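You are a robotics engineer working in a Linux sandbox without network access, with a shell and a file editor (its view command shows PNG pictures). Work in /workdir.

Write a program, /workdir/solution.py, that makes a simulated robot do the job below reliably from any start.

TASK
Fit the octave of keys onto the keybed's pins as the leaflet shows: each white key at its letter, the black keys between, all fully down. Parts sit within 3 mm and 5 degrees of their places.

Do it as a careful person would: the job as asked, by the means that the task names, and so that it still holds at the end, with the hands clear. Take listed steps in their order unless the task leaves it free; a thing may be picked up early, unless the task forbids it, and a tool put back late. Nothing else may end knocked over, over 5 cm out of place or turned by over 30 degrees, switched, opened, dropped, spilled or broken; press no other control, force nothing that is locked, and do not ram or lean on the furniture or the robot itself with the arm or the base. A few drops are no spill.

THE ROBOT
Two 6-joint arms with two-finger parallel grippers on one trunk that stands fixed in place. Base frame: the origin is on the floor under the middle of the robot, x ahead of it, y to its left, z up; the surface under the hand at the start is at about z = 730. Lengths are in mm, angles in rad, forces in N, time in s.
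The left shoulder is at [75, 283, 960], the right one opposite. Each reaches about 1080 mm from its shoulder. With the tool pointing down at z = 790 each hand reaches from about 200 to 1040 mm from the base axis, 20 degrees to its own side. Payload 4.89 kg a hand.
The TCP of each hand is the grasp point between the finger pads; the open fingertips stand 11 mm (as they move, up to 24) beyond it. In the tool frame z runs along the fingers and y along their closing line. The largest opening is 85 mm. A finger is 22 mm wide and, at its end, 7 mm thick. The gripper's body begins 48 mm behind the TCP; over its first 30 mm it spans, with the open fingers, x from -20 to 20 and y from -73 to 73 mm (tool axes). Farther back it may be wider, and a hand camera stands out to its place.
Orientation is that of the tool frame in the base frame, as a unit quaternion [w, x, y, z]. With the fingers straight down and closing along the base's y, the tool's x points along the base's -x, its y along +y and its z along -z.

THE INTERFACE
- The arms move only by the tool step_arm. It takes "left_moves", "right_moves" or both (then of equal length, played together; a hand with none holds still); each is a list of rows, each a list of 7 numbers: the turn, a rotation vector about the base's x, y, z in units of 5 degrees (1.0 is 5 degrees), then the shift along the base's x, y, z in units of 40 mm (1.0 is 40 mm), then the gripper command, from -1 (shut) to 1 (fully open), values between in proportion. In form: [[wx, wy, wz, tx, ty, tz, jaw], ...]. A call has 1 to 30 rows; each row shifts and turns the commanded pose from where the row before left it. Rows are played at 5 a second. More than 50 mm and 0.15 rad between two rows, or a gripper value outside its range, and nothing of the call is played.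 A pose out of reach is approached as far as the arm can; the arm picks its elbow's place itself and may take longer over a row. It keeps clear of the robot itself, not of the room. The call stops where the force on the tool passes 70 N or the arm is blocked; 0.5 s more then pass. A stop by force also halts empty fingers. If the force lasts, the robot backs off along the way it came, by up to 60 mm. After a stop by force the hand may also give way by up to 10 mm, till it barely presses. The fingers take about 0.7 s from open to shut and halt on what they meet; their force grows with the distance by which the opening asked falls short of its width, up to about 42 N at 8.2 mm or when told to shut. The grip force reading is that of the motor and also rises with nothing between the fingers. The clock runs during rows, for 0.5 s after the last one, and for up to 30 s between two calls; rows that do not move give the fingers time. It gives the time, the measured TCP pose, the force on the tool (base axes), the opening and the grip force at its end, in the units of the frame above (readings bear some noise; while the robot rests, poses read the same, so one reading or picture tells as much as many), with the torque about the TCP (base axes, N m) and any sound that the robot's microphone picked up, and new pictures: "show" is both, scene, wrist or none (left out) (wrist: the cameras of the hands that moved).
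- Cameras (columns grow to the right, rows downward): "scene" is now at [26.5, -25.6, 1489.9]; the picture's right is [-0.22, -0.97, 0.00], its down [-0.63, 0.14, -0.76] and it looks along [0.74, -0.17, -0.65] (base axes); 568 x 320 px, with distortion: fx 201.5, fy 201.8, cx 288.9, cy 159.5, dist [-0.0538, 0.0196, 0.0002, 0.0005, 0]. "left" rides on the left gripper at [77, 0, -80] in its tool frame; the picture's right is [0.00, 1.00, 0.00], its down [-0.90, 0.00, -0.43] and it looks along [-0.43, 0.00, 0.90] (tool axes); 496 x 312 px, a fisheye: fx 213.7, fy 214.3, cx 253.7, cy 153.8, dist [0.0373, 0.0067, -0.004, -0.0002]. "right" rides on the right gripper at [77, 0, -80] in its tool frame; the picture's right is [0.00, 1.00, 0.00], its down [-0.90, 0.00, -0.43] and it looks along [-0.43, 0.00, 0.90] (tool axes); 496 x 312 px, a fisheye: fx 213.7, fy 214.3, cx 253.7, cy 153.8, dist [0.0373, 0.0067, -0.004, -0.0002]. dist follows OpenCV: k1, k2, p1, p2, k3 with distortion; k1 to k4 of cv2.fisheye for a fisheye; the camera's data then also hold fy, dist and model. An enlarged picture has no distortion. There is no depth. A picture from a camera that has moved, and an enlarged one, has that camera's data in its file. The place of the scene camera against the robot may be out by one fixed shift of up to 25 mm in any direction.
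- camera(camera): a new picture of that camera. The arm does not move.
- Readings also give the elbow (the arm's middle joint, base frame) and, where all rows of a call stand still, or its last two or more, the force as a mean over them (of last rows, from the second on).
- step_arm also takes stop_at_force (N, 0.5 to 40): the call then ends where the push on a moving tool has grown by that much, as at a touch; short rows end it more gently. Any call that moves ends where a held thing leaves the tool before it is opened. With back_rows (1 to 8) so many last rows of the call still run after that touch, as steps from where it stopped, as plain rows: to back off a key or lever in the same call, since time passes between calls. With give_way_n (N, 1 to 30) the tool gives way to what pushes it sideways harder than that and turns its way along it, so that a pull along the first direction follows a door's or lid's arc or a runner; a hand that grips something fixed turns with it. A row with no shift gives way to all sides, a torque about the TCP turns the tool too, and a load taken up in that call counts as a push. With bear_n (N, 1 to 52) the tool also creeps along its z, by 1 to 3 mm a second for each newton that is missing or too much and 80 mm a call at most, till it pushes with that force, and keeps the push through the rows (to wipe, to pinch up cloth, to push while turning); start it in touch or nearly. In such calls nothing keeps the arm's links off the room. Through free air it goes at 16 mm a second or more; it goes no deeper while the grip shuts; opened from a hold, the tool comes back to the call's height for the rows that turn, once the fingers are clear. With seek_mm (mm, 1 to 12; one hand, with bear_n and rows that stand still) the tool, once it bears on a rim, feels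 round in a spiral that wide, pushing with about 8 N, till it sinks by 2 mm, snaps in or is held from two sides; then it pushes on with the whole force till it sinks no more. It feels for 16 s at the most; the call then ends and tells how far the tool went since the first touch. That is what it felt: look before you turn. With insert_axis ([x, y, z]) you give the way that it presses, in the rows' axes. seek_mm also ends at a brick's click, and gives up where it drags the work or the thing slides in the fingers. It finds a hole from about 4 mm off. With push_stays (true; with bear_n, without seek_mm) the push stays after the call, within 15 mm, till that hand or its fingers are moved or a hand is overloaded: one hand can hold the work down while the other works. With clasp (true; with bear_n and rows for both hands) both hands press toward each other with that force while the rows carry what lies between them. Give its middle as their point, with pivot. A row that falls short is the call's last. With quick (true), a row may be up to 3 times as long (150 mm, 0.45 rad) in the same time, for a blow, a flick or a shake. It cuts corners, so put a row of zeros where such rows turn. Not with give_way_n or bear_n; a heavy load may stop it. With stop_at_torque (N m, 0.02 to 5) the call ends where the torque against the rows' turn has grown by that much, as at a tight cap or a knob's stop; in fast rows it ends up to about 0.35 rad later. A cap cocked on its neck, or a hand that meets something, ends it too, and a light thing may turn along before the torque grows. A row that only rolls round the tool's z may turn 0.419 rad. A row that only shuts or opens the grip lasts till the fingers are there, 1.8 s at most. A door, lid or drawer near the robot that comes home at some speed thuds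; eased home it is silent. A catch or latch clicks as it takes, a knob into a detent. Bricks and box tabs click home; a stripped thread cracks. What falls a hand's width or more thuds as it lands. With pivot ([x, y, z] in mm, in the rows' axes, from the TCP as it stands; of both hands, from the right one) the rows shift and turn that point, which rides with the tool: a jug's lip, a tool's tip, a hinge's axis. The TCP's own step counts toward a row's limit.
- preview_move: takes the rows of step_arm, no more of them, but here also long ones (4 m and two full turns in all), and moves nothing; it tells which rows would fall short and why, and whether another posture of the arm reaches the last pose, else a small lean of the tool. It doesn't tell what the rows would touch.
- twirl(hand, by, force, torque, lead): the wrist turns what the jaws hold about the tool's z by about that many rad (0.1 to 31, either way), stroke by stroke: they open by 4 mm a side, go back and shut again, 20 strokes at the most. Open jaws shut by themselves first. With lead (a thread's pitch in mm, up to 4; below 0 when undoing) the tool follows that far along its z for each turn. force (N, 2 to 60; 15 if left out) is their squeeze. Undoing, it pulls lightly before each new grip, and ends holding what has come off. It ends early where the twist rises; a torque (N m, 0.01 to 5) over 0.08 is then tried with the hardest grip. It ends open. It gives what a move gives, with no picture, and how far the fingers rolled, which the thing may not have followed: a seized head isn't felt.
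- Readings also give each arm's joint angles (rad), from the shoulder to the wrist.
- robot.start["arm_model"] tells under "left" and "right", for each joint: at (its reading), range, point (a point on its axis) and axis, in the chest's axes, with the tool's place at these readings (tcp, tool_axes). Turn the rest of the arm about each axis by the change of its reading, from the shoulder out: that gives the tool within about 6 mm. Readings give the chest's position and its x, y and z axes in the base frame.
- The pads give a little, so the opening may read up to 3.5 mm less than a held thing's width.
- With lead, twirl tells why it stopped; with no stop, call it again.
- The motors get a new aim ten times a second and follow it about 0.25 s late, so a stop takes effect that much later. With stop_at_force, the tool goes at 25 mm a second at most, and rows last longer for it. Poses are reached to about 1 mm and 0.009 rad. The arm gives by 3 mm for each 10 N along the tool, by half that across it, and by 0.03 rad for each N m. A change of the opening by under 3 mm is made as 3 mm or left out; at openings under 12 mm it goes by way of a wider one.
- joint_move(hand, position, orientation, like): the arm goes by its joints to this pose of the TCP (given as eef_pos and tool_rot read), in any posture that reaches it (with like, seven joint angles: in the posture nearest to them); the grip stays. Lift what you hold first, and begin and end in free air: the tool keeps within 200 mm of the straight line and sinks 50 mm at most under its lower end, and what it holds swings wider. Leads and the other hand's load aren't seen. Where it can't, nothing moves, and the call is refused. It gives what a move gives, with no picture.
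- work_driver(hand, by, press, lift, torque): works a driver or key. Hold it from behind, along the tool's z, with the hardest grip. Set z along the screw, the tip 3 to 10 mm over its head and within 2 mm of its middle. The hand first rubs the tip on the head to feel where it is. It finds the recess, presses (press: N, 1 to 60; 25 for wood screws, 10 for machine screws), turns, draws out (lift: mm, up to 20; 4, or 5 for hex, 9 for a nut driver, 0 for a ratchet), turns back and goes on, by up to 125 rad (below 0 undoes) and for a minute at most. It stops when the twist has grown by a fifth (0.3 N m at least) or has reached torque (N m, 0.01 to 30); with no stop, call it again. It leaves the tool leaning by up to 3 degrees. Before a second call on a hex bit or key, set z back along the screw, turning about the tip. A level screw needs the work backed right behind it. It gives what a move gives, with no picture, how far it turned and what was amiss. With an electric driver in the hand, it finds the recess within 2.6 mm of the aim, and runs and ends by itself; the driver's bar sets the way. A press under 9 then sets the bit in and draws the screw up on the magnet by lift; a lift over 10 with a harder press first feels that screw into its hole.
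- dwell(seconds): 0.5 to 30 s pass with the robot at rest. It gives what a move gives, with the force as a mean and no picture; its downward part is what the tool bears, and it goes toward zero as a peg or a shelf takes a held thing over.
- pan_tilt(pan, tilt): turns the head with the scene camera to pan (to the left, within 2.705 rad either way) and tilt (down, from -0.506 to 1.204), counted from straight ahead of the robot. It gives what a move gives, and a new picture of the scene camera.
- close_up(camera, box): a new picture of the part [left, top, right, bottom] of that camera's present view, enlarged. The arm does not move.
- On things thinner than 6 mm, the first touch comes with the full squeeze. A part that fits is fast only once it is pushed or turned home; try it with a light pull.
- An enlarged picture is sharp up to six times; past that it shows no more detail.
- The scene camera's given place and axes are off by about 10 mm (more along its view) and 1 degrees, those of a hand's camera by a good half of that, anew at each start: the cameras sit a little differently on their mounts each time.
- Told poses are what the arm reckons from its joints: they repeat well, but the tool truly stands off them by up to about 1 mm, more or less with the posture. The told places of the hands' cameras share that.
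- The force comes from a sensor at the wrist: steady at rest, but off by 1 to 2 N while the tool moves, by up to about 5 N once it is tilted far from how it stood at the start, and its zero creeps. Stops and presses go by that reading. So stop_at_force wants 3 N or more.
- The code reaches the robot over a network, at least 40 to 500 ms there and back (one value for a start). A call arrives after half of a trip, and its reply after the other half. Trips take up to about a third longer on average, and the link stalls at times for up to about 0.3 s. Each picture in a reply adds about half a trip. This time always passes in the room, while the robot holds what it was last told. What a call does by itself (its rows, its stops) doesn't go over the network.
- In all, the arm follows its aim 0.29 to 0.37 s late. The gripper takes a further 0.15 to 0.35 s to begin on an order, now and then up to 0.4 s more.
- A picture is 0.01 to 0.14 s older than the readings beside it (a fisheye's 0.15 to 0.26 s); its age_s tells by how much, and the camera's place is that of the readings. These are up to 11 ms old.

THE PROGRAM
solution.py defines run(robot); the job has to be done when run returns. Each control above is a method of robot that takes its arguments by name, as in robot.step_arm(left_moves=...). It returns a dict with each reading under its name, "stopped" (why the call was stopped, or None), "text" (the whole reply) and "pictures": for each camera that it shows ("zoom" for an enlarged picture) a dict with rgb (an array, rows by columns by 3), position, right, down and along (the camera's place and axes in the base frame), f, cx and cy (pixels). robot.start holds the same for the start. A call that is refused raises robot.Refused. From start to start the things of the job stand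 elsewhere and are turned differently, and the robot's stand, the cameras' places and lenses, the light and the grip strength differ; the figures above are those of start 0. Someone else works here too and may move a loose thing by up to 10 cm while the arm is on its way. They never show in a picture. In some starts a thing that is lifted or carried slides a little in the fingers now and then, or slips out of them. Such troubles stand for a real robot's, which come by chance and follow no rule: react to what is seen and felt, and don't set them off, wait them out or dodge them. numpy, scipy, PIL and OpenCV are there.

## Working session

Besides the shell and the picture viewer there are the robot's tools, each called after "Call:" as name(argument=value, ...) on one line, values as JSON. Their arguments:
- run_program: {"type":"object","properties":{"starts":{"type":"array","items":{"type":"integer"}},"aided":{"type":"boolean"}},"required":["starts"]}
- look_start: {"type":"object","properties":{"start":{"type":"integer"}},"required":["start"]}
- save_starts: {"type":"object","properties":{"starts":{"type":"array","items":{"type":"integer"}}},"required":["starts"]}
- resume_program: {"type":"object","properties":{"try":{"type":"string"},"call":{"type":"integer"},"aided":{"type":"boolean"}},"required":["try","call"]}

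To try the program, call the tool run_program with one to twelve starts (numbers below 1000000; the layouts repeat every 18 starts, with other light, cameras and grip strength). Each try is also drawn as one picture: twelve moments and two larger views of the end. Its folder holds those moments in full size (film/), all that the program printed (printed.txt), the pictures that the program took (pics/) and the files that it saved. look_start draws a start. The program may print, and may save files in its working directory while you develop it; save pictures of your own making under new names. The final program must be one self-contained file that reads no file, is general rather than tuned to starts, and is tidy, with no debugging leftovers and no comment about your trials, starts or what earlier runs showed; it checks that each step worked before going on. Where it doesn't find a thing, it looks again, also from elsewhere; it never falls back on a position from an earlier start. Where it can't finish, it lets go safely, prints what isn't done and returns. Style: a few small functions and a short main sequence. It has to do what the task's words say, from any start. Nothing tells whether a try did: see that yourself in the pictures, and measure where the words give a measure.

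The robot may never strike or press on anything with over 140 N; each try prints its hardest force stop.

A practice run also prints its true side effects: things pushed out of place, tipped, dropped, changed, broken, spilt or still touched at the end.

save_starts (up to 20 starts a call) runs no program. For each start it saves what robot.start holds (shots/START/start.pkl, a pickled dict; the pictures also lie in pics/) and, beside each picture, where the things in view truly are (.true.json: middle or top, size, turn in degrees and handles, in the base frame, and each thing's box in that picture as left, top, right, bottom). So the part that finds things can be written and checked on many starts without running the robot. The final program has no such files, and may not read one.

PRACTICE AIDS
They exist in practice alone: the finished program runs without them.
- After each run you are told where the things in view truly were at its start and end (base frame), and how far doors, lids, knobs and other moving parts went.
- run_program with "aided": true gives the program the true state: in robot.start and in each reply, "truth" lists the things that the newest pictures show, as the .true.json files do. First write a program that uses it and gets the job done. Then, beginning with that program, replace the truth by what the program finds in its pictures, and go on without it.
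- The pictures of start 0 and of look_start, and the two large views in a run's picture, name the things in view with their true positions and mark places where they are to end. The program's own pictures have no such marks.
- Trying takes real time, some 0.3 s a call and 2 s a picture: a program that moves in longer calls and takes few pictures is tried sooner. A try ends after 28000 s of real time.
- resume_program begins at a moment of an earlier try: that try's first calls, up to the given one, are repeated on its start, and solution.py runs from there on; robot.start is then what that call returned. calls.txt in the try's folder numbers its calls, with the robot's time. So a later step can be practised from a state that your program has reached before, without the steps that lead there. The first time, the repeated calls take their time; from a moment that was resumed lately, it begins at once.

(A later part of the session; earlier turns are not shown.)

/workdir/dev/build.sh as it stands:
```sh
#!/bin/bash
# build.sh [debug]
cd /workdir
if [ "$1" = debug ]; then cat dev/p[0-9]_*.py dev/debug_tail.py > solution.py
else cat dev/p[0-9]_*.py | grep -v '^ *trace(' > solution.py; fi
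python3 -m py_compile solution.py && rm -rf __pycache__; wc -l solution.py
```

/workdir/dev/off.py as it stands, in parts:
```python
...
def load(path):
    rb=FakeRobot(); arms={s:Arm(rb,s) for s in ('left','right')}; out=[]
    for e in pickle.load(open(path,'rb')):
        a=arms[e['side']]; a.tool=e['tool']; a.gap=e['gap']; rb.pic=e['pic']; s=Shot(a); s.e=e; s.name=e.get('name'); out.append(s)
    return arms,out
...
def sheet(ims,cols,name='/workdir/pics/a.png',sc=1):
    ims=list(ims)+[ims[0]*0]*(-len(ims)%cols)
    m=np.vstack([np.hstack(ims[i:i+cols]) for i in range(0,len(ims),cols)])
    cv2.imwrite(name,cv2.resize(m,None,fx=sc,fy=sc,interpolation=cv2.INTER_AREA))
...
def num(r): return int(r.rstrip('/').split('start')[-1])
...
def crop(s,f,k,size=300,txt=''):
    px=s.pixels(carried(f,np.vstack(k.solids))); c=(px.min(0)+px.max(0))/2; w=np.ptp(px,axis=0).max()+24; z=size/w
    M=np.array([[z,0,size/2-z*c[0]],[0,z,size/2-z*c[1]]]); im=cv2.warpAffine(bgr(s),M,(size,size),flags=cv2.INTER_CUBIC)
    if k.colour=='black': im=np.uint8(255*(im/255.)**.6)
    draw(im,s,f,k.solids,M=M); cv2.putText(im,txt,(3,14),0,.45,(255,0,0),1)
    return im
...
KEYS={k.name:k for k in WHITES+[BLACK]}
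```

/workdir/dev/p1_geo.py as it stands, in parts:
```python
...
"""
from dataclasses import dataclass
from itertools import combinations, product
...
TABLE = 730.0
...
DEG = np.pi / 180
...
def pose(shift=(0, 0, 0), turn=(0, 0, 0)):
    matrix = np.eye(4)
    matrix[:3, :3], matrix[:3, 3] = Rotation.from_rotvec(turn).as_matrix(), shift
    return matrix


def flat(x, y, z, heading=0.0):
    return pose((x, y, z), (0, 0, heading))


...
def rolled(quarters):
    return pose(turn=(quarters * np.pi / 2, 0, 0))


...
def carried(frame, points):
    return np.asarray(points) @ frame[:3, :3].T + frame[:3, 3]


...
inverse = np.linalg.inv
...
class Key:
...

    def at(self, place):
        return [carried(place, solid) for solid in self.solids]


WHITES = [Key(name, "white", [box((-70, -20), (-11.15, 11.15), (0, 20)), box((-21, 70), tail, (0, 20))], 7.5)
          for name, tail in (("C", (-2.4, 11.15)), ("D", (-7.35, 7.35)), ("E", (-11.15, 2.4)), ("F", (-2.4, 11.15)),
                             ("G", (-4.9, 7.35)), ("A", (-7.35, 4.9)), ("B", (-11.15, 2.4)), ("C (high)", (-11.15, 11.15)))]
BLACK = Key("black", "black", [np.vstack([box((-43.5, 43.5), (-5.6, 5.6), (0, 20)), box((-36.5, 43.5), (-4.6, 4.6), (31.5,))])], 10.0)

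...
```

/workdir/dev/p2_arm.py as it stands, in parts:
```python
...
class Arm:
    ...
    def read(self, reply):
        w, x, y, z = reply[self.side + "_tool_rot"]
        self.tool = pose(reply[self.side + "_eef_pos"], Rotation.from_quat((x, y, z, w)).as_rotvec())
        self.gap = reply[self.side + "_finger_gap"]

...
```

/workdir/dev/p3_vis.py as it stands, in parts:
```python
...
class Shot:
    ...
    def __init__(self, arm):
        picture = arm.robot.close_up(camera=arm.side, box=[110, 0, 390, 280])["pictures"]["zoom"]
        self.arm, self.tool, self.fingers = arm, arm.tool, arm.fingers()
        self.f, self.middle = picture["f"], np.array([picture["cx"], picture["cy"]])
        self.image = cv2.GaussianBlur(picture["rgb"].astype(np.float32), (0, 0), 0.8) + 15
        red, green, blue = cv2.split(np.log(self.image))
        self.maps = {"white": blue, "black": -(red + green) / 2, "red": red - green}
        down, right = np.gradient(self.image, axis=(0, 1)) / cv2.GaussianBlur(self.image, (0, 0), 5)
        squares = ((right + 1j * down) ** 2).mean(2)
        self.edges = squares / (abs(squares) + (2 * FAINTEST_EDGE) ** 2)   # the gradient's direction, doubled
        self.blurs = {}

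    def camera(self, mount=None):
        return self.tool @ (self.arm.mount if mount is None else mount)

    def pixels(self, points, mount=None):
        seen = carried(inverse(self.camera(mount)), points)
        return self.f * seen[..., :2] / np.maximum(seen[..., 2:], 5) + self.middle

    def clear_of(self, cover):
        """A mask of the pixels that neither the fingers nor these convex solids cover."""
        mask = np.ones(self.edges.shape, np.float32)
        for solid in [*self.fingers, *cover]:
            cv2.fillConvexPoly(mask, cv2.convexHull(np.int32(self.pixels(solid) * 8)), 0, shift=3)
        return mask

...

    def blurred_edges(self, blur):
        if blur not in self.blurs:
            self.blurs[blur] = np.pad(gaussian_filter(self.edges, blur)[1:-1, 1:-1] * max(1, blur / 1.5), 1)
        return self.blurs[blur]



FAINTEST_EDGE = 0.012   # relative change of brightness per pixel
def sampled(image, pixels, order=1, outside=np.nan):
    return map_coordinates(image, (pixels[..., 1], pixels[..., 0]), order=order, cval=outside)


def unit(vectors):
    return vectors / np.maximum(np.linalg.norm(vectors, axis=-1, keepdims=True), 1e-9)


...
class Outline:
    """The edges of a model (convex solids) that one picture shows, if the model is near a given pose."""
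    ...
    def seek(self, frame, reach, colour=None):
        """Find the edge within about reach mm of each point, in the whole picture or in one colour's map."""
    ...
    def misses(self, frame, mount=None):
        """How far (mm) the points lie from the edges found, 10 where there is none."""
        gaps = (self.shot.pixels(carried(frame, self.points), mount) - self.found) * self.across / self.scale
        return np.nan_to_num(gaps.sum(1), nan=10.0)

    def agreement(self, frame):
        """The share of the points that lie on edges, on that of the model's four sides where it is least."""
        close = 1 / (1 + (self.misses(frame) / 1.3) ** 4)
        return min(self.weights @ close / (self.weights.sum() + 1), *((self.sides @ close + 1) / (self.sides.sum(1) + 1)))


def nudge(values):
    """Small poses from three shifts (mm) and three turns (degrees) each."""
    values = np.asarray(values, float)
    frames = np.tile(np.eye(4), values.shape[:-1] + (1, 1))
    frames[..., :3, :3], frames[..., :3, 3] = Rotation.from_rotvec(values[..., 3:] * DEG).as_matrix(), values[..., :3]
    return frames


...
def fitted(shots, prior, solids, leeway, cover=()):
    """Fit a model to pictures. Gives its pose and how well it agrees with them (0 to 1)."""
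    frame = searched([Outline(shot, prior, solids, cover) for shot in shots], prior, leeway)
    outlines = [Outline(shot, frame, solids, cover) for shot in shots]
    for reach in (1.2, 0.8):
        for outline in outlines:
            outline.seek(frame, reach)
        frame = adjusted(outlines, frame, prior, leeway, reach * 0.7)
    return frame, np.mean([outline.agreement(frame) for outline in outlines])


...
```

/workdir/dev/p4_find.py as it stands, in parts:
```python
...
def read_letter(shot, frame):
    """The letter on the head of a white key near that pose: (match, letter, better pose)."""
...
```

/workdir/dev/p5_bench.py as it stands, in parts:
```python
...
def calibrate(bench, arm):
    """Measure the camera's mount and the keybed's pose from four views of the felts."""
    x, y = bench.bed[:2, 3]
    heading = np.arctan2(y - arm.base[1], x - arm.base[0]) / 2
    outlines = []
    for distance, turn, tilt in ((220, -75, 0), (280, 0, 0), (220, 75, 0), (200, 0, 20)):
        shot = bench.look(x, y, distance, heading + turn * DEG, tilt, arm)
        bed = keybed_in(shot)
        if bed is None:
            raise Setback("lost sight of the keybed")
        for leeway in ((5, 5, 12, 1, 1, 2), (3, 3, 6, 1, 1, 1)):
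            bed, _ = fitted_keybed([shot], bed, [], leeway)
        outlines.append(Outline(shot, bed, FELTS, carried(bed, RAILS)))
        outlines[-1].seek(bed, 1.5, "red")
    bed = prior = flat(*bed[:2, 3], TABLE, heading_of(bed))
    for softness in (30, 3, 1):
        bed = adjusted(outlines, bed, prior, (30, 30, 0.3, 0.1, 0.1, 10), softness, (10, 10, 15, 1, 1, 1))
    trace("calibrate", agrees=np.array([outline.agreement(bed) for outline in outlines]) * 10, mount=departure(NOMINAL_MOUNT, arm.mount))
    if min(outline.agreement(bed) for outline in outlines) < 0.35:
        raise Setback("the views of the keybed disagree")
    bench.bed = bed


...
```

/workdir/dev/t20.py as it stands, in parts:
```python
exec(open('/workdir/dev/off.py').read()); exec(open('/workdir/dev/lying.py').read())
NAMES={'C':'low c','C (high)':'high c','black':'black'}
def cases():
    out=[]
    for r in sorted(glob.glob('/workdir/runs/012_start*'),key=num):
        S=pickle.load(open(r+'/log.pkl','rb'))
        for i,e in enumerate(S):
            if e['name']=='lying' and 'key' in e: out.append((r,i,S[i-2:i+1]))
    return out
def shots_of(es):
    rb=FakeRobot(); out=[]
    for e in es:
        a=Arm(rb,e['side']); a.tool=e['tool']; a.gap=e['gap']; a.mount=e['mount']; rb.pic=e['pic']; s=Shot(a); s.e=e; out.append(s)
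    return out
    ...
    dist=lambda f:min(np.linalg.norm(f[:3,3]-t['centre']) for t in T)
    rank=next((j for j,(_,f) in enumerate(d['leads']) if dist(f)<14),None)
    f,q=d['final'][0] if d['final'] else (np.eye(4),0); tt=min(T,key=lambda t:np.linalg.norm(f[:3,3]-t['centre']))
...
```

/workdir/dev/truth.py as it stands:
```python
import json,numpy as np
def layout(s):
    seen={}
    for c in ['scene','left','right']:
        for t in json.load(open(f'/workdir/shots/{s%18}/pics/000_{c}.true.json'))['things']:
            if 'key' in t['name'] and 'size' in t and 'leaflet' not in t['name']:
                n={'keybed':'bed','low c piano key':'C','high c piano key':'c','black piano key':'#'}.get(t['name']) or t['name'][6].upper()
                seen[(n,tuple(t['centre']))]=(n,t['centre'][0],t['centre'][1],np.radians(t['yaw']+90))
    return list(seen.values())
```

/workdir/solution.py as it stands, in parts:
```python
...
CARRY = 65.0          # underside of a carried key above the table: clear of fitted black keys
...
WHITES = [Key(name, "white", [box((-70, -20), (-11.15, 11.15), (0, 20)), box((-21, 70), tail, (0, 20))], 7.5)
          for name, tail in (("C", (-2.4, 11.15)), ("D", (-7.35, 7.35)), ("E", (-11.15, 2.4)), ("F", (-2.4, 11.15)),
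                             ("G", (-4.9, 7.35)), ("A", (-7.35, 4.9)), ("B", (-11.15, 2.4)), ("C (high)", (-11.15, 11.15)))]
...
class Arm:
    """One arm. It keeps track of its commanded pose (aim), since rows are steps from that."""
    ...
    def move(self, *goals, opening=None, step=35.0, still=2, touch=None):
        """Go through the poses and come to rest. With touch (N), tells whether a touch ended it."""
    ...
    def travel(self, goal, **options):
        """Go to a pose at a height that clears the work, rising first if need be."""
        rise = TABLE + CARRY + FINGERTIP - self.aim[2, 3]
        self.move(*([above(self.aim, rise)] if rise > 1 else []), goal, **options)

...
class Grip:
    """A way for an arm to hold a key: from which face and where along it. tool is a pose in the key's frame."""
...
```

```bash
cd /workdir; export OMP_NUM_THREADS=1; sed -i 's/"black": -(red + green) \/ 2/"black": -np.maximum(red, green)/' dev/p3_vis.py
cat > dev/lying.py <<'E'
def terrain(solids, x, y):
    """A function that gives the height of the solids, or of the table, at points near (x, y)."""
    heights = np.full((500, 500), TABLE, np.float32)
    for solid in sorted(solids, key=lambda solid: solid[:, 2].max()):
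        cv2.fillConvexPoly(heights, cv2.convexHull(np.int32(solid[:, :2] - (x, y) + 250.5)), solid[:, 2].max())
    return lambda points: sampled(heights, points[..., :2] - (x, y) + 250, 0, TABLE)

def discount(shot, known, k):
    outline = Outline(shot, np.eye(4), known)
    mask = shot.clear_of(())
    mask = cv2.erode(mask, np.ones((5,5)))
    for pixel, half, scale in zip(shot.pixels(outline.points), 5 * outline.scale * outline.along, outline.scale):
        cv2.line(mask, np.int32(pixel - half + .5), np.int32(pixel + half + .5), k, 3)
    shot.edges = shot.edges * mask; shot.blurs={}

import os
ER=float(os.environ.get('ER',0)); BLUR=float(os.environ.get('BLUR',3)); N=int(os.environ.get('N',8000))
def lying_key_in(shots, key, x, y, known, TOP=25, dbg=None):
    middle = np.vstack(key.solids).max(0) * (0, 0, 0.5)
    solids = key.at(pose(-middle))
    spine = np.linspace(-0.9, 0.9, 9)[:, None] * (np.vstack(solids)[:, 0].max(), 0, 0)
    ground, draw, leads = terrain(known, x, y), np.random.default_rng(0), []
    cues = [np.where(shot.clear_of(()), shot.maps[key.colour] - np.median(shot.maps[key.colour]) > (0.45 if key is BLACK else 0.0), 0.8) for shot in shots]
    keep=[s.edges for s in shots]
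    if ER<1:
        for shot in shots: discount(shot, known, ER)
    for heading, roll in product(range(0, 360, 20), range(0, 360, 45)):
        turns = np.c_[draw.uniform(-22, 22, N) + roll, draw.normal(0, 7, N), draw.uniform(-10, 10, N) + heading]
        frames = np.tile(np.eye(4), (N, 1, 1))
        frames[:, :3, :3] = Rotation.from_euler("xyz", turns, degrees=True).as_matrix()
        frames[:, :2, 3] = draw.normal((x, y), 60, (N, 2))
        points = spine @ frames[:, :3, :3].transpose(0, 2, 1) + frames[:, None, :3, 3]
        frames[:, 2, 3] = (ground(points) - points[..., 2]).max(1) + draw.uniform(5, 20, N)
        points[..., 2] += frames[:, 2:3, 3]
        share = np.mean([sampled(cue, shot.pixels(points), 0, 0.6) for cue, shot in zip(cues, shots)], (0, 2))
        best = np.argsort(-share)[:N // 8]; frames=frames[best]; share=share[best]
        typical = flat(x, y, TABLE + 25, heading * DEG) @ rolled(roll / 90)
        support = np.mean([Outline(shot, typical, solids).support(frames, BLUR) for shot in shots], 0) * share ** 3
        leads += [(support[i], frames[i]) for i in np.argsort(-support)[:3]]
    leads.sort(key=lambda lead: -lead[0])
    if dbg is not None: dbg['leads']=leads
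    for s,e in zip(shots,keep): s.edges=e; s.blurs={}
    def settled(frames, leeway):
        fits = [fitted(shots, frame, solids, leeway) for frame in frames]
        free = [(frame, agrees) for frame, agrees in fits if (carried(frame, spine)[:, 2] - ground(carried(frame, spine))).min() > 0]
        return sorted(free, key=lambda fit: -fit[1])
    fits = settled([frame for _, frame in leads[:TOP]], (8, 3, 4, 15, 4, 3))
    if dbg is not None: dbg['fits']=fits
    fits = settled([frame @ flat(0, 0, 0, flip) @ rolled(face) for frame, _ in fits[:3] for flip in (0, np.pi) for face in range(4)], (5, 4, 4, 8, 3, 3))
    if dbg is not None: dbg['final']=fits
    return fits
E
python3 dev/t20.py 0 > /tmp/a.txt & python3 dev/t20.py 1 > /tmp/b.txt; wait; sort -k1n -k2n /tmp/a.txt /tmp/b.txt
```

```text
7 21 C     rank 0 best d4.1 q0.74 next 0.74 tilt 89 true 90 off 91 14s
7 25 D     rank 0 best d0.4 q0.89 next 0.87 tilt 0 true 0 off 26 14s
7 29 E     rank 0 best d19.0 q0.72 next 0.66 tilt 86 true 0 off 5 10s
7 43 black rank 0 best d0.7 q0.86 next 0.70 tilt 90 true 90 off 46 10s
7 47 black rank 0 best d0.7 q0.93 next 0.79 tilt 34 true 34 off 27 10s
7 52 black rank 1 best d0.8 q0.91 next 0.70 tilt 89 true 90 off 13 9s
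7 56 black rank 0 best d0.6 q0.93 next 0.67 tilt 1 true 0 off 19 11s
7 60 black rank 0 best d0.4 q0.73 next 0.58 tilt 92 true 90 off 81 9s
8 24 D     rank 0 best d0.1 q0.89 next 0.89 tilt 179 true 0 off 60 10s
8 28 E     rank 0 best d0.6 q0.84 next 0.56 tilt 1 true 0 off 63 13s
8 32 F     rank 15 best d0.4 q0.87 next 0.62 tilt 4 true 4 off 43 10s
8 36 G     rank 4 best d1.0 q0.79 next 0.78 tilt 1 true 0 off 31 10s
8 40 A     rank 0 best d1.3 q0.76 next 0.69 tilt 71 true 71 off 9 12s
8 46 C (hi rank 0 best d0.9 q0.85 next 0.84 tilt 1 true 0 off 25 10s
8 50 black rank 0 best d0.3 q0.87 next 0.65 tilt 1 true 0 off 10 14s
8 54 black rank 0 best d0.7 q0.87 next 0.69 tilt 90 true 90 off 42 12s
8 58 black rank 0 best d0.3 q0.86 next 0.61 tilt 1 true 0 off 108 15s
8 62 black rank 0 best d1.2 q0.84 next 0.73 tilt 0 true 0 off 24 10s
8 69 black rank 0 best d0.3 q0.75 next 0.64 tilt 108 true 108 off 50 13s
9 23 E     rank 18 best d0.7 q0.90 next 0.68 tilt 0 true 0 off 46 12s
9 27 F     rank 0 best d1.4 q0.90 next 0.66 tilt 180 true 180 off 84 13s
9 31 G     rank 0 best d1.7 q0.67 next 0.66 tilt 89 true 90 off 64 10s
9 37 B     rank 0 best d0.5 q0.94 next 0.68 tilt 8 true 8 off 32 16s
9 42 C (hi rank 0 best d0.7 q0.88 next 0.88 tilt 173 true 7 off 2 9s
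9 46 black rank 0 best d1.0 q0.84 next 0.78 tilt 0 true 0 off 19 12s
9 52 black rank 0 best d0.7 q0.85 next 0.74 tilt 68 true 67 off 33 9s
9 56 black rank 0 best d1.2 q0.91 next 0.70 tilt 0 true 0 off 26 9s
9 60 black rank 0 best d0.6 q0.73 next 0.62 tilt 91 true 90 off 84 10s
10 21 C     rank 0 best d0.4 q0.96 next 0.88 tilt 111 true 111 off 39 11s
10 39 black rank 0 best d0.6 q0.86 next 0.69 tilt 14 true 15 off 23 9s
10 43 black rank 0 best d0.7 q0.86 next 0.77 tilt 1 true 0 off 11 9s
10 47 black rank 0 best d0.6 q0.93 next 0.81 tilt 1 true 0 off 25 8s
10 51 black rank 0 best d0.9 q0.88 next 0.77 tilt 90 true 90 off 54 8s
10 55 black rank 0 best d0.6 q0.88 next 0.71 tilt 90 true 90 off 42 9s
```

```bash
cd /workdir; export OMP_NUM_THREADS=1; cat > dev/t21.py <<'E'
__name__='x'; exec(open('/workdir/dev/t20.py').read())
res={**pickle.load(open('/tmp/res0.pkl','rb')),**pickle.load(open('/tmp/res1.pkl','rb'))}; ims=[]
want=[tuple(map(int,a.split(':'))) for a in sys.argv[1:]]
for r,i,es in cases():
    if (num(r),i) in want:
        k=KEYS[es[-1]['key']]; f,q=res[num(r),i]; f=f@pose(-np.vstack(k.solids).max(0)*(0,0,.5))
        for s in shots_of(es):
            o=Outline(s,f,k.solids); o.seek(f,.8); ims.append(crop(s,f,k,400,'%d %d q%.2f'%(num(r),i,o.agreement(f))))
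sheet(ims,3)
E
python3 dev/t21.py 7:21 9:31 8:40
```

```text
(no output)
```

View /workdir/pics/a.png

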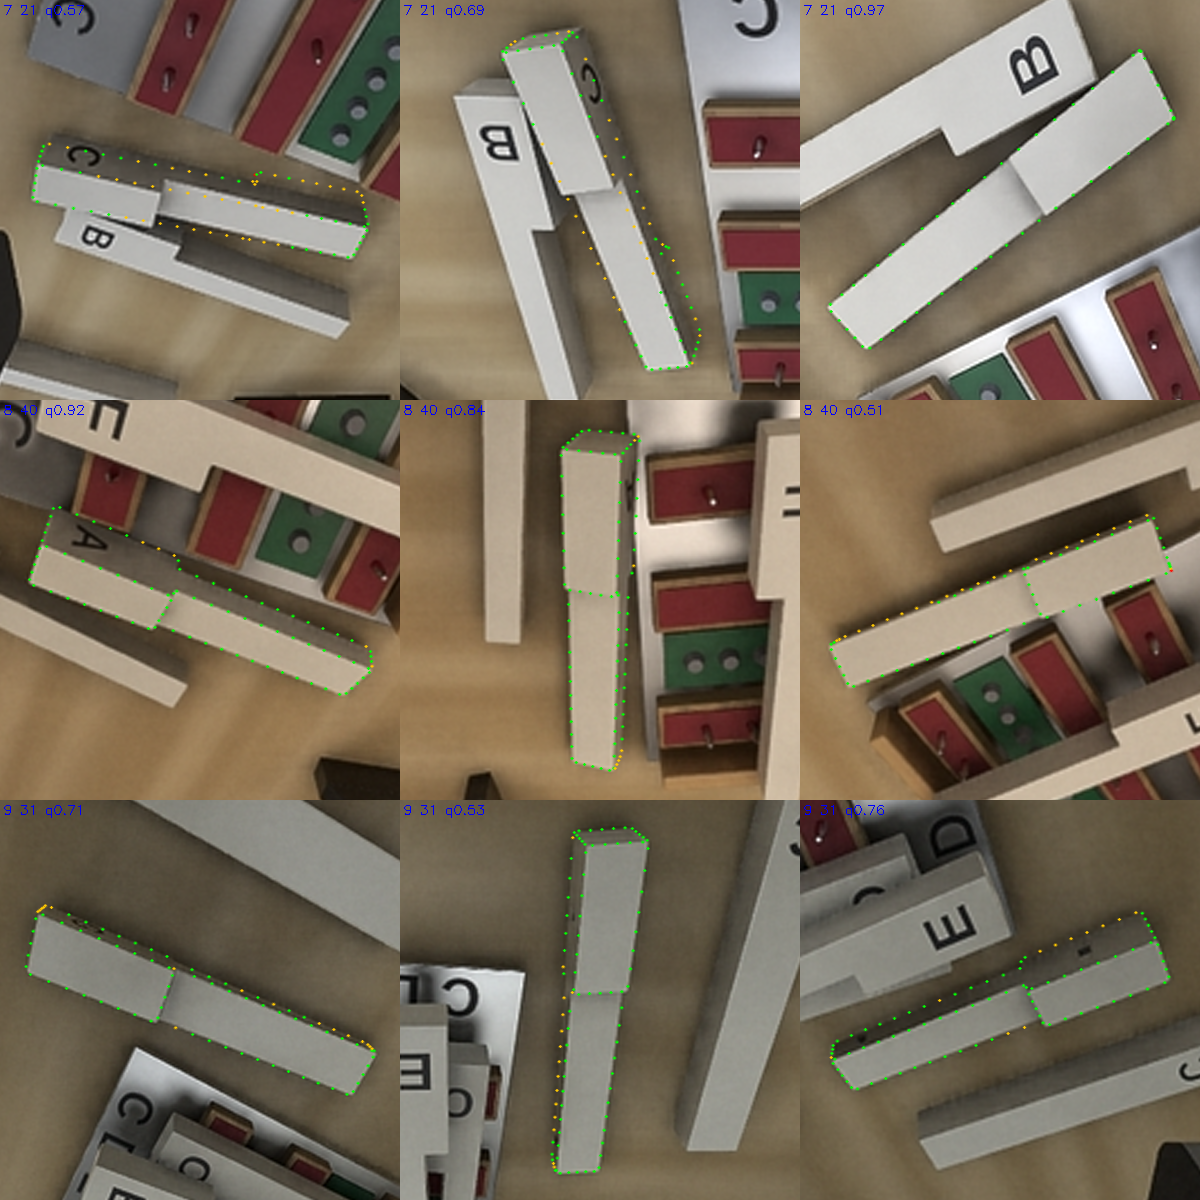

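```bash
cd /workdir; export OMP_NUM_THREADS=1; python3 - <<'E'
p='dev/p3_vis.py'; s=open(p).read()
s=s.replace('''        self.edges = squares / (abs(squares) + (2 * FAINTEST_EDGE) ** 2)   # the gradient's direction, doubled
        self.blurs = {}
''','''        self.edges = squares / (abs(squares) + (2 * FAINTEST_EDGE) ** 2)   # the gradient's direction, doubled
        self.blurs = {}
''')
s=s.replace('''    def blurred_edges(self, blur):''','''    def without_edges_of(self, solids):
        """A copy in which the edges of the fingers and of these solids are blanked out."""
        outline, mask = Outline(self, np.eye(4), solids), cv2.erode(self.clear_of(()), np.ones((5, 5)))
        for pixel, half in zip(self.pixels(outline.points) + 0.5, 5 * outline.scale * outline.along):
            cv2.line(mask, np.int32(pixel - half), np.int32(pixel + half), 0, 3)
        blanked = copy(self)
        blanked.edges, blanked.blurs = self.edges * mask, {}
        return blanked

    def blurred_edges(self, blur):''')
open(p,'w').write(s)
p='dev/p1_geo.py'; s=open(p).read()
s=s.replace("from dataclasses import","from copy import copy\nfrom dataclasses import")
s=s.replace('''    def at(self, place):
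        return [carried(place, solid) for solid in self.solids]
''','''    def at(self, place):
        return [carried(place, solid) for solid in self.solids]

    def spine(self):
        """Points along the middle of the key."""
        length, _, height = np.vstack(self.solids).max(0)
        return np.linspace((-0.9 * length, 0, height / 2), (0.9 * length, 0, height / 2), 9)
''')
open(p,'w').write(s)
p='dev/p4_find.py'; s=open(p).read()
a=s.index('def lying_key_in')
s=s[:a]+'''def terrain(solids, x, y):
    """A function that tells how high points near (x, y) are above the solids, or else above the table."""
    heights = np.full((500, 500), TABLE, np.float32)
    for solid in sorted(solids, key=lambda solid: solid[:, 2].max()):
        cv2.fillConvexPoly(heights, cv2.convexHull(np.int32(solid[:, :2] - (x, y) + 250.5)), solid[:, 2].max())
    return lambda points: points[..., 2] - sampled(heights, points[..., :2] - (x, y) + 250, 0, TABLE)


def leads_to(shots, key, x, y, height_of, count=8000):
    """Of many random poses in which the key could rest near (x, y), those that colour and edges bear out best."""
    draw, leads = np.random.default_rng(0), []
    tones = [shot.maps[key.colour] - np.median(shot.maps[key.colour]) for shot in shots]
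    coloured = [np.where(shot.clear_of(()), tone > (0.45 if key is BLACK else 0), 0.8) for shot, tone in zip(shots, tones)]
    for heading, roll in product(range(0, 360, 20), range(0, 360, 45)):
        turns = np.c_[draw.uniform(-22, 22, count) + roll, draw.normal(0, 7, count), draw.uniform(-10, 10, count) + heading]
        frames = np.tile(np.eye(4), (count, 1, 1))
        frames[:, :3, :3] = Rotation.from_euler("xyz", turns, degrees=True).as_matrix()
        frames[:, :2, 3] = draw.normal((x, y), 60, (count, 2))
        spines = key.spine() @ frames[:, :3, :3].transpose(0, 2, 1) + frames[:, None, :3, 3]
        frames[:, 2, 3] = draw.uniform(5, 20, count) - height_of(spines).min(1)
        spines[..., 2] += frames[:, 2:3, 3]
        share = np.mean([sampled(mask, shot.pixels(spines), 0, 0.6) for mask, shot in zip(coloured, shots)], (0, 2))
        kept = np.argsort(-share)[:count // 8]
        typical = flat(x, y, TABLE + 20, heading * DEG) @ rolled(roll / 90)
        support = np.mean([Outline(shot, typical, key.solids).support(frames[kept], 3) for shot in shots], 0) * share[kept] ** 3
        leads += [(support[i], frames[kept[i]]) for i in np.argsort(-support)[:3]]
    return [frame for _, frame in sorted(leads, key=lambda lead: -lead[0])[:30]]


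def letter_merit(shots, key, place):
    """A gain if the key's letter is seen where this pose puts it, a loss if it should be and is not."""
    readings = [read_letter(shot, place) for shot in shots
                if key is not BLACK and unit((inverse(place) @ shot.camera())[:3, 3])[2] > 0.35]
    return max((0.4 * (match * (letter == key.name[0]) - 0.55) for match, letter, _ in readings), default=0.0)


def lying_key_in(shots, key, x, y, known, dbg=None):
    """The pose of a key that lies anyhow near (x, y), on or among known solids, or None."""
    height_of, middle = terrain(known, x, y), pose(key.spine().mean(0))

    def ranked(places, leeway):
        fits = [fitted(shots, place @ middle, key.at(inverse(middle)), leeway) for place in places]
        fits = [(frame @ inverse(middle), agrees) for frame, agrees in fits]
        fits = [(place, agrees + letter_merit(shots, key, place)) for place, agrees in fits
                if height_of(carried(place, key.spine())).min() > 0]
        return sorted(fits, key=lambda fit: -fit[1])

    fits = ranked(leads_to([shot.without_edges_of(known) for shot in shots], key, x, y, height_of), (8, 3, 4, 15, 4, 3))
    ways = [middle @ flat(0, 0, 0, flip) @ rolled(face) @ inverse(middle) for flip in (0, np.pi) for face in range(4)]
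    fits = ranked([place @ way for place, _ in fits[:3] for way in ways], (5, 4, 4, 8, 3, 3))
    for _ in range(2):
        fits = ranked([place for place, _ in fits[:10]], (2, 2, 2, 5, 2, 2))
    if dbg is not None: dbg['final'] = fits
    return fits[0][0] if fits and fits[0][1] > 0.68 else None
'''
open(p,'w').write(s)
p='dev/t20.py'; s=open(p).read()
s=s.replace("; exec(open('/workdir/dev/lying.py').read())","").replace("rank=next((j for j,(_,f) in enumerate(d['leads']) if dist(f)<14),None)","rank=''; d['final']=[(f@pose(k.spine().mean(0)),q) for f,q in d['final']]")
open(p,'w').write(s)
E
python3 dev/t20.py 0 > /tmp/a.txt & python3 dev/t20.py 1 > /tmp/b.txt; wait; sort -k1n -k2n /tmp/a.txt /tmp/b.txt
```

```text
7 21 C     rank  best d0.7 q0.88 next 0.66 tilt 89 true 90 off 91 14s
7 25 D     rank  best d0.4 q1.04 next 0.89 tilt 0 true 0 off 26 18s
7 29 E     rank  best d20.0 q0.66 next 0.52 tilt 180 true 0 off 5 18s
7 43 black rank  best d0.7 q0.86 next 0.71 tilt 90 true 90 off 46 13s
7 47 black rank  best d0.7 q0.93 next 0.81 tilt 34 true 34 off 27 11s
7 52 black rank  best d0.8 q0.91 next 0.70 tilt 88 true 90 off 13 13s
7 56 black rank  best d0.6 q0.93 next 0.69 tilt 1 true 0 off 19 12s
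7 60 black rank  best d0.4 q0.73 next 0.58 tilt 92 true 90 off 81 14s
8 24 D     rank  best d0.1 q1.06 next 0.89 tilt 1 true 0 off 60 13s
8 28 E     rank  best d0.6 q0.90 next 0.53 tilt 0 true 0 off 63 12s
8 32 F     rank  best d0.4 q1.00 next 0.56 tilt 4 true 4 off 43 15s
8 36 G     rank  best d1.0 q0.95 next 0.79 tilt 1 true 0 off 31 12s
8 40 A     rank  best d1.3 q0.87 next 0.69 tilt 71 true 71 off 9 13s
8 46 C (hi rank  best d0.9 q1.01 next 0.85 tilt 1 true 0 off 25 13s
8 50 black rank  best d0.3 q0.87 next 0.65 tilt 1 true 0 off 10 13s
8 54 black rank  best d0.6 q0.87 next 0.68 tilt 90 true 90 off 42 11s
8 58 black rank  best d0.3 q0.86 next 0.59 tilt 1 true 0 off 108 10s
8 62 black rank  best d1.2 q0.84 next 0.73 tilt 0 true 0 off 24 10s
8 69 black rank  best d0.3 q0.75 next 0.63 tilt 108 true 108 off 50 11s
9 23 E     rank  best d0.7 q1.04 next 0.66 tilt 0 true 0 off 46 13s
9 27 F     rank  best d1.4 q0.90 next 0.62 tilt 180 true 180 off 84 11s
9 31 G     rank  best d1.2 q0.66 next 0.55 tilt 91 true 90 off 64 12s
9 37 B     rank  best d0.4 q1.07 next 0.75 tilt 8 true 8 off 32 12s
9 42 C (hi rank  best d0.7 q1.05 next 0.88 tilt 7 true 7 off 2 11s
9 46 black rank  best d1.0 q0.84 next 0.74 tilt 0 true 0 off 19 10s
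9 52 black rank  best d0.7 q0.85 next 0.74 tilt 68 true 67 off 33 9s
9 56 black rank  best d1.2 q0.91 next 0.71 tilt 0 true 0 off 26 9s
9 60 black rank  best d0.6 q0.73 next 0.62 tilt 91 true 90 off 84 10s
10 21 C     rank  best d0.4 q0.96 next 0.88 tilt 111 true 111 off 39 10s
10 39 black rank  best d0.6 q0.86 next 0.72 tilt 14 true 15 off 23 9s
10 43 black rank  best d0.7 q0.86 next 0.70 tilt 1 true 0 off 11 9s
10 47 black rank  best d0.6 q0.93 next 0.83 tilt 1 true 0 off 25 9s
10 51 black rank  best d0.9 q0.88 next 0.76 tilt 90 true 90 off 54 8s
10 55 black rank  best d0.6 q0.88 next 0.73 tilt 90 true 90 off 42 8s
```

```bash
cd /workdir; export OMP_NUM_THREADS=1; python3 - <<'E'
p='dev/p3_vis.py'; s=open(p).read()
a=s.index('    def agreement(self, frame):'); b=s.index('def nudge')
s=s[:a].rstrip()+'''


def agreement(outlines, frame):
    """The share of the points that lie on edges, on that of the model's four sides where it is least."""
    close = np.concatenate([1 / (1 + (outline.misses(frame) / 1.3) ** 4) for outline in outlines])
    weights = np.hstack([np.vstack([outline.weights, outline.sides]) for outline in outlines])
    return ((weights @ close + (0, 1, 1, 1, 1)) / (weights.sum(1) + 1)).min()


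'''+s[b:]
s=s.replace("return frame, np.mean([outline.agreement(frame) for outline in outlines])","return frame, agreement(outlines, frame)")
open(p,'w').write(s)
p='dev/p5_bench.py'; s=open(p).read()
s=s.replace("outline.agreement(bed)","agreement([outline], bed)")
open(p,'w').write(s)
E
sed -i 's/o.agreement(f)/agreement([o],f)/' dev/t21.py
python3 dev/t20.py 0 > /tmp/a.txt & python3 dev/t20.py 1 > /tmp/b.txt; wait; sort -k1n -k2n /tmp/a.txt /tmp/b.txt | awk '{for(i=1;i<=NF;i++) if($i=="best") printf "%s/%s %s %s %s; ", $1,$2,$(i+1),$(i+2),$(i+4)}'; echo; awk '$2>283 && $2<296' runs/012_start8/calls.txt; python3 - <<'E'
exec(open('/workdir/dev/off.py').read())
S=pickle.load(open('runs/012_start8/log.pkl','rb')); print(S[42]['tool'],S[43]['tool'])
E
```

```text
7/21 d0.7 q0.75 0.61; 7/25 d0.4 q1.06 0.92; 7/29 d20.0 q0.63 0.57; 7/43 d0.7 q0.86 0.72; 7/47 d0.7 q0.93 0.81; 7/52 d0.8 q0.95 0.68; 7/56 d0.6 q0.95 0.76; 7/60 d0.5 q0.71 0.60; 8/24 d0.1 q1.10 0.93; 8/28 d0.6 q0.94 0.55; 8/32 d0.4 q1.00 0.55; 8/36 d1.0 q0.98 0.82; 8/40 d1.3 q0.88 0.70; 8/46 d0.9 q1.05 0.88; 8/50 d0.3 q0.90 0.68; 8/54 d0.6 q0.87 0.70; 8/58 d0.3 q0.90 0.67; 8/62 d1.2 q0.83 0.74; 8/69 d0.8 q0.69 0.61; 9/23 d0.7 q1.07 0.57; 9/27 d1.4 q0.91 0.66; 9/31 d1.2 q0.64 0.52; 9/37 d0.4 q1.08 0.75; 9/42 d0.7 q1.04 0.89; 9/46 d1.0 q0.90 0.74; 9/52 d0.7 q0.87 0.77; 9/56 d0.8 q0.91 0.75; 9/60 d0.6 q0.76 0.63; 10/21 d0.4 q0.96 0.89; 10/39 d0.6 q0.86 0.75; 10/43 d0.7 q0.91 0.74; 10/47 d0.6 q0.95 0.83; 10/51 d0.9 q0.89 0.78; 10/55 d0.6 q0.88 0.71; 
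143 283.3 s step_arm
144 284.4 s step_arm
145 286.4 s step_arm
146 286.4 s close_up
147 288.0 s step_arm
148 290.3 s step_arm
149 293.7 s step_arm
150 293.7 s close_up
151 295.0 s step_arm
[[ -1.    -0.09   0.   792.7 ]
 [ -0.09   1.    -0.     3.3 ]
 [ -0.    -0.    -1.   830.5 ]
 [  0.     0.     0.     1.  ]] [[ -1.     0.04  -0.01 770.2 ]
 [  0.04   1.     0.   285.2 ]
 [  0.01  -0.    -1.   831.7 ]
 [  0.     0.     0.     1.  ]]
```

```bash
cd /workdir; dev/build.sh debug; cat >> solution.py <<'E'

def _run(robot):
    print(robot.start['text'][:900])
    arm=Arm(robot,'left'); arm.opening=0; g=Grip(arm,WHITES[6],0,0)
    try: arm.travel(g.at(flat(530,66,TABLE),CARRY),still=0)
    except Setback as e: print(e)
    print(robot.last['text'][:900]); print(g.at(flat(530,66,TABLE),CARRY)[:3,3])
    arm.move(still=3); print(robot.last['left_eef_pos'])
E
```

```text
1012 solution.py
```

Call:
resume_program(try="012_start8", call=147, aided=true)

```text
start 8: the program ran to its end; ended at 292 s after 2 calls; force stops 0; side effects: kb white7 is still touched; picture: runs/013_start8/film.png
truly, at the start (base frame, mm): keybed middle [780.0, 66.0, 746.0], turned -85.0 degrees; low c piano key middle [763.0, -138.0, 740.0], turned -92.0 degrees; white d piano key middle [793.0, 337.0, 740.0], turned -95.0 degrees; white e piano key middle [812.0, 225.0, 740.0], turned -85.0 degrees; white f piano key middle [834.0, -285.0, 740.0], turned -91.0 degrees; white g piano key middle [747.0, 398.0, 740.0], turned -97.0 degrees; white a piano key middle [810.0, -189.0, 740.0], turned -98.0 degrees; white b piano key middle [738.0, -85.0, 740.0], turned -94.0 degrees; high c piano key middle [770.0, 285.0, 740.0], turned -92.0 degrees; black piano key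 middle [950.0, 337.0, 746.0], turned -88.0 degrees; black piano key middle [931.0, 284.0, 746.0], turned -87.0 degrees; black piano key middle [936.0, 215.0, 746.0], turned 43.0 degrees; black piano key middle [932.0, -104.0, 746.0], turned -77.0 degrees; black piano key middle [951.0, -185.0, 746.0], turned -99.0 degrees; envelope module middle [758.0, 475.0, 753.0], turned -89.0 degrees; red knob middle [873.0, 445.0, 738.0], turned 90.0 degrees
truly, at the end (base frame, mm): keybed middle [780.0, 66.0, 746.0], turned -85.0 degrees; low c piano key middle [779.0, 148.0, 759.0], turned -85.0 degrees; white d piano key middle [734.0, 349.0, 740.0], turned -92.0 degrees; white e piano key middle [798.0, 222.0, 740.0], turned -78.0 degrees; white f piano key middle [790.0, 8.0, 771.0], turned -82.0 degrees; white g piano key middle [784.0, 88.0, 772.0], turned -86.0 degrees; white a piano key middle [805.0, -65.0, 740.0], turned -96.0 degrees; white b piano key middle [529.0, 67.0, 796.0], turned -90.0 degrees; high c piano key middle [770.0, 285.0, 740.0], turned -92.0 degrees; black piano key middle [950.0, 337.0, 746.0], turned -88.0 degrees; black piano key middle [931.0, 284.0, 746.0], turned -87.0 degrees; black piano key middle [936.0, 215.0, 746.0], turned 43.0 degrees; black piano key middle [932.0, -104.0, 746.0], turned -77.0 degrees; black piano key middle [951.0, -185.0, 746.0], turned -99.0 degrees; green patchbay lead middle [532.0, -410.0, 733.0]; red patchbay lead middle [524.0, -490.0, 733.0]
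clock: 288.0
left_eef_pos: [793.4, 2.5, 818.4]
left_tool_rot: [0.003, -0.049, 0.999, -0.001]
left_ft_force: [-0.4, -0.2, 14.9]
left_mean force: [-0.84, -0.12, 13.75]
left_ft_torque: [0.01, 0.1, 0.02]
left_finger_gap: 13.6
left_gripper_force: 26.0
left_joint angles: [0.358, 1.014, 0.0, 0.881, 1.899, 1.573, 0.456]
left_elbow: [395.0, 287.0, 1185.0]
right_eef_pos: [519.3, -430.4, 959.8]
right_tool_rot: [-0.002, 0.001, 1.0, 0.001]
right_ft_force: [0.0, -0.2, 0.1]
right_mean force: [0.03, -0.14, 0.09]
right_ft_torque: [0.03, 0.0, 0.01]
right_finger_gap: 84.8
right_gripper_force: 0.1
right_joint angles: [-0.319, -0.014, 0.0, 2.07, 2.053, 1.569, -0.318]
right_elbow: [57.0, -411.1, 1385.0]
left joints allow a turn about the tool's z of: [3.491, -2.618]
chest position: [-0.2, -0.1, 960.1]
chest axes: [[1.0, 0.0, 0.0004], [0.0, 1.0, 0.0], [-0.0004, 0.0, 1.0]]
head pan, tilt: [0.096, 0.764]
the arm fell short
clock: 290.3
left_eef_pos: [529.1, 62.4, 823.0]
left_tool_rot: [0.001, -0.001, 1.0, -0.001]
left_ft_force: [0.7, -0.3, -0.1]
left_ft_torque: [0.04, 0.07, 0.01]
left_finger_gap: 13.6
left_gripper_force: 26.2
left_joint angles: [0.422, 0.473, 0.0, 1.871, 2.346, 1.571, 0.424]
left_elbow: [232.7, 334.1, 1339.0]
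right_eef_pos: [519.7, -430.4, 959.6]
right_tool_rot: [-0.002, 0.001, 1.0, 0.002]
right_ft_force: [-0.2, 0.0, -0.3]
right_ft_torque: [0.01, 0.0, 0.01]
right_finger_gap: 84.8
right_gripper_force: 0.1
right_joint angles: [-0.319, -0.014, 0.0, 2.07, 2.051, 1.569, -0.318]
right_elbow: [57.0, -411.1, 1385.0]
left joints allow a turn about the tool's z of: [3.491, -2.618]
chest position: [-0.0, -0.1, 960.1]
chest axes: [[1.0, 0.0001, 0.0001], [-0.0001, 1.0, 0.0], [-0.0001, 0.0, 1.0]]
head pan, tilt: [0.096, 0.764]
[530.     61.625 831.5  ]
[529.3, 62.3, 823.0]
```

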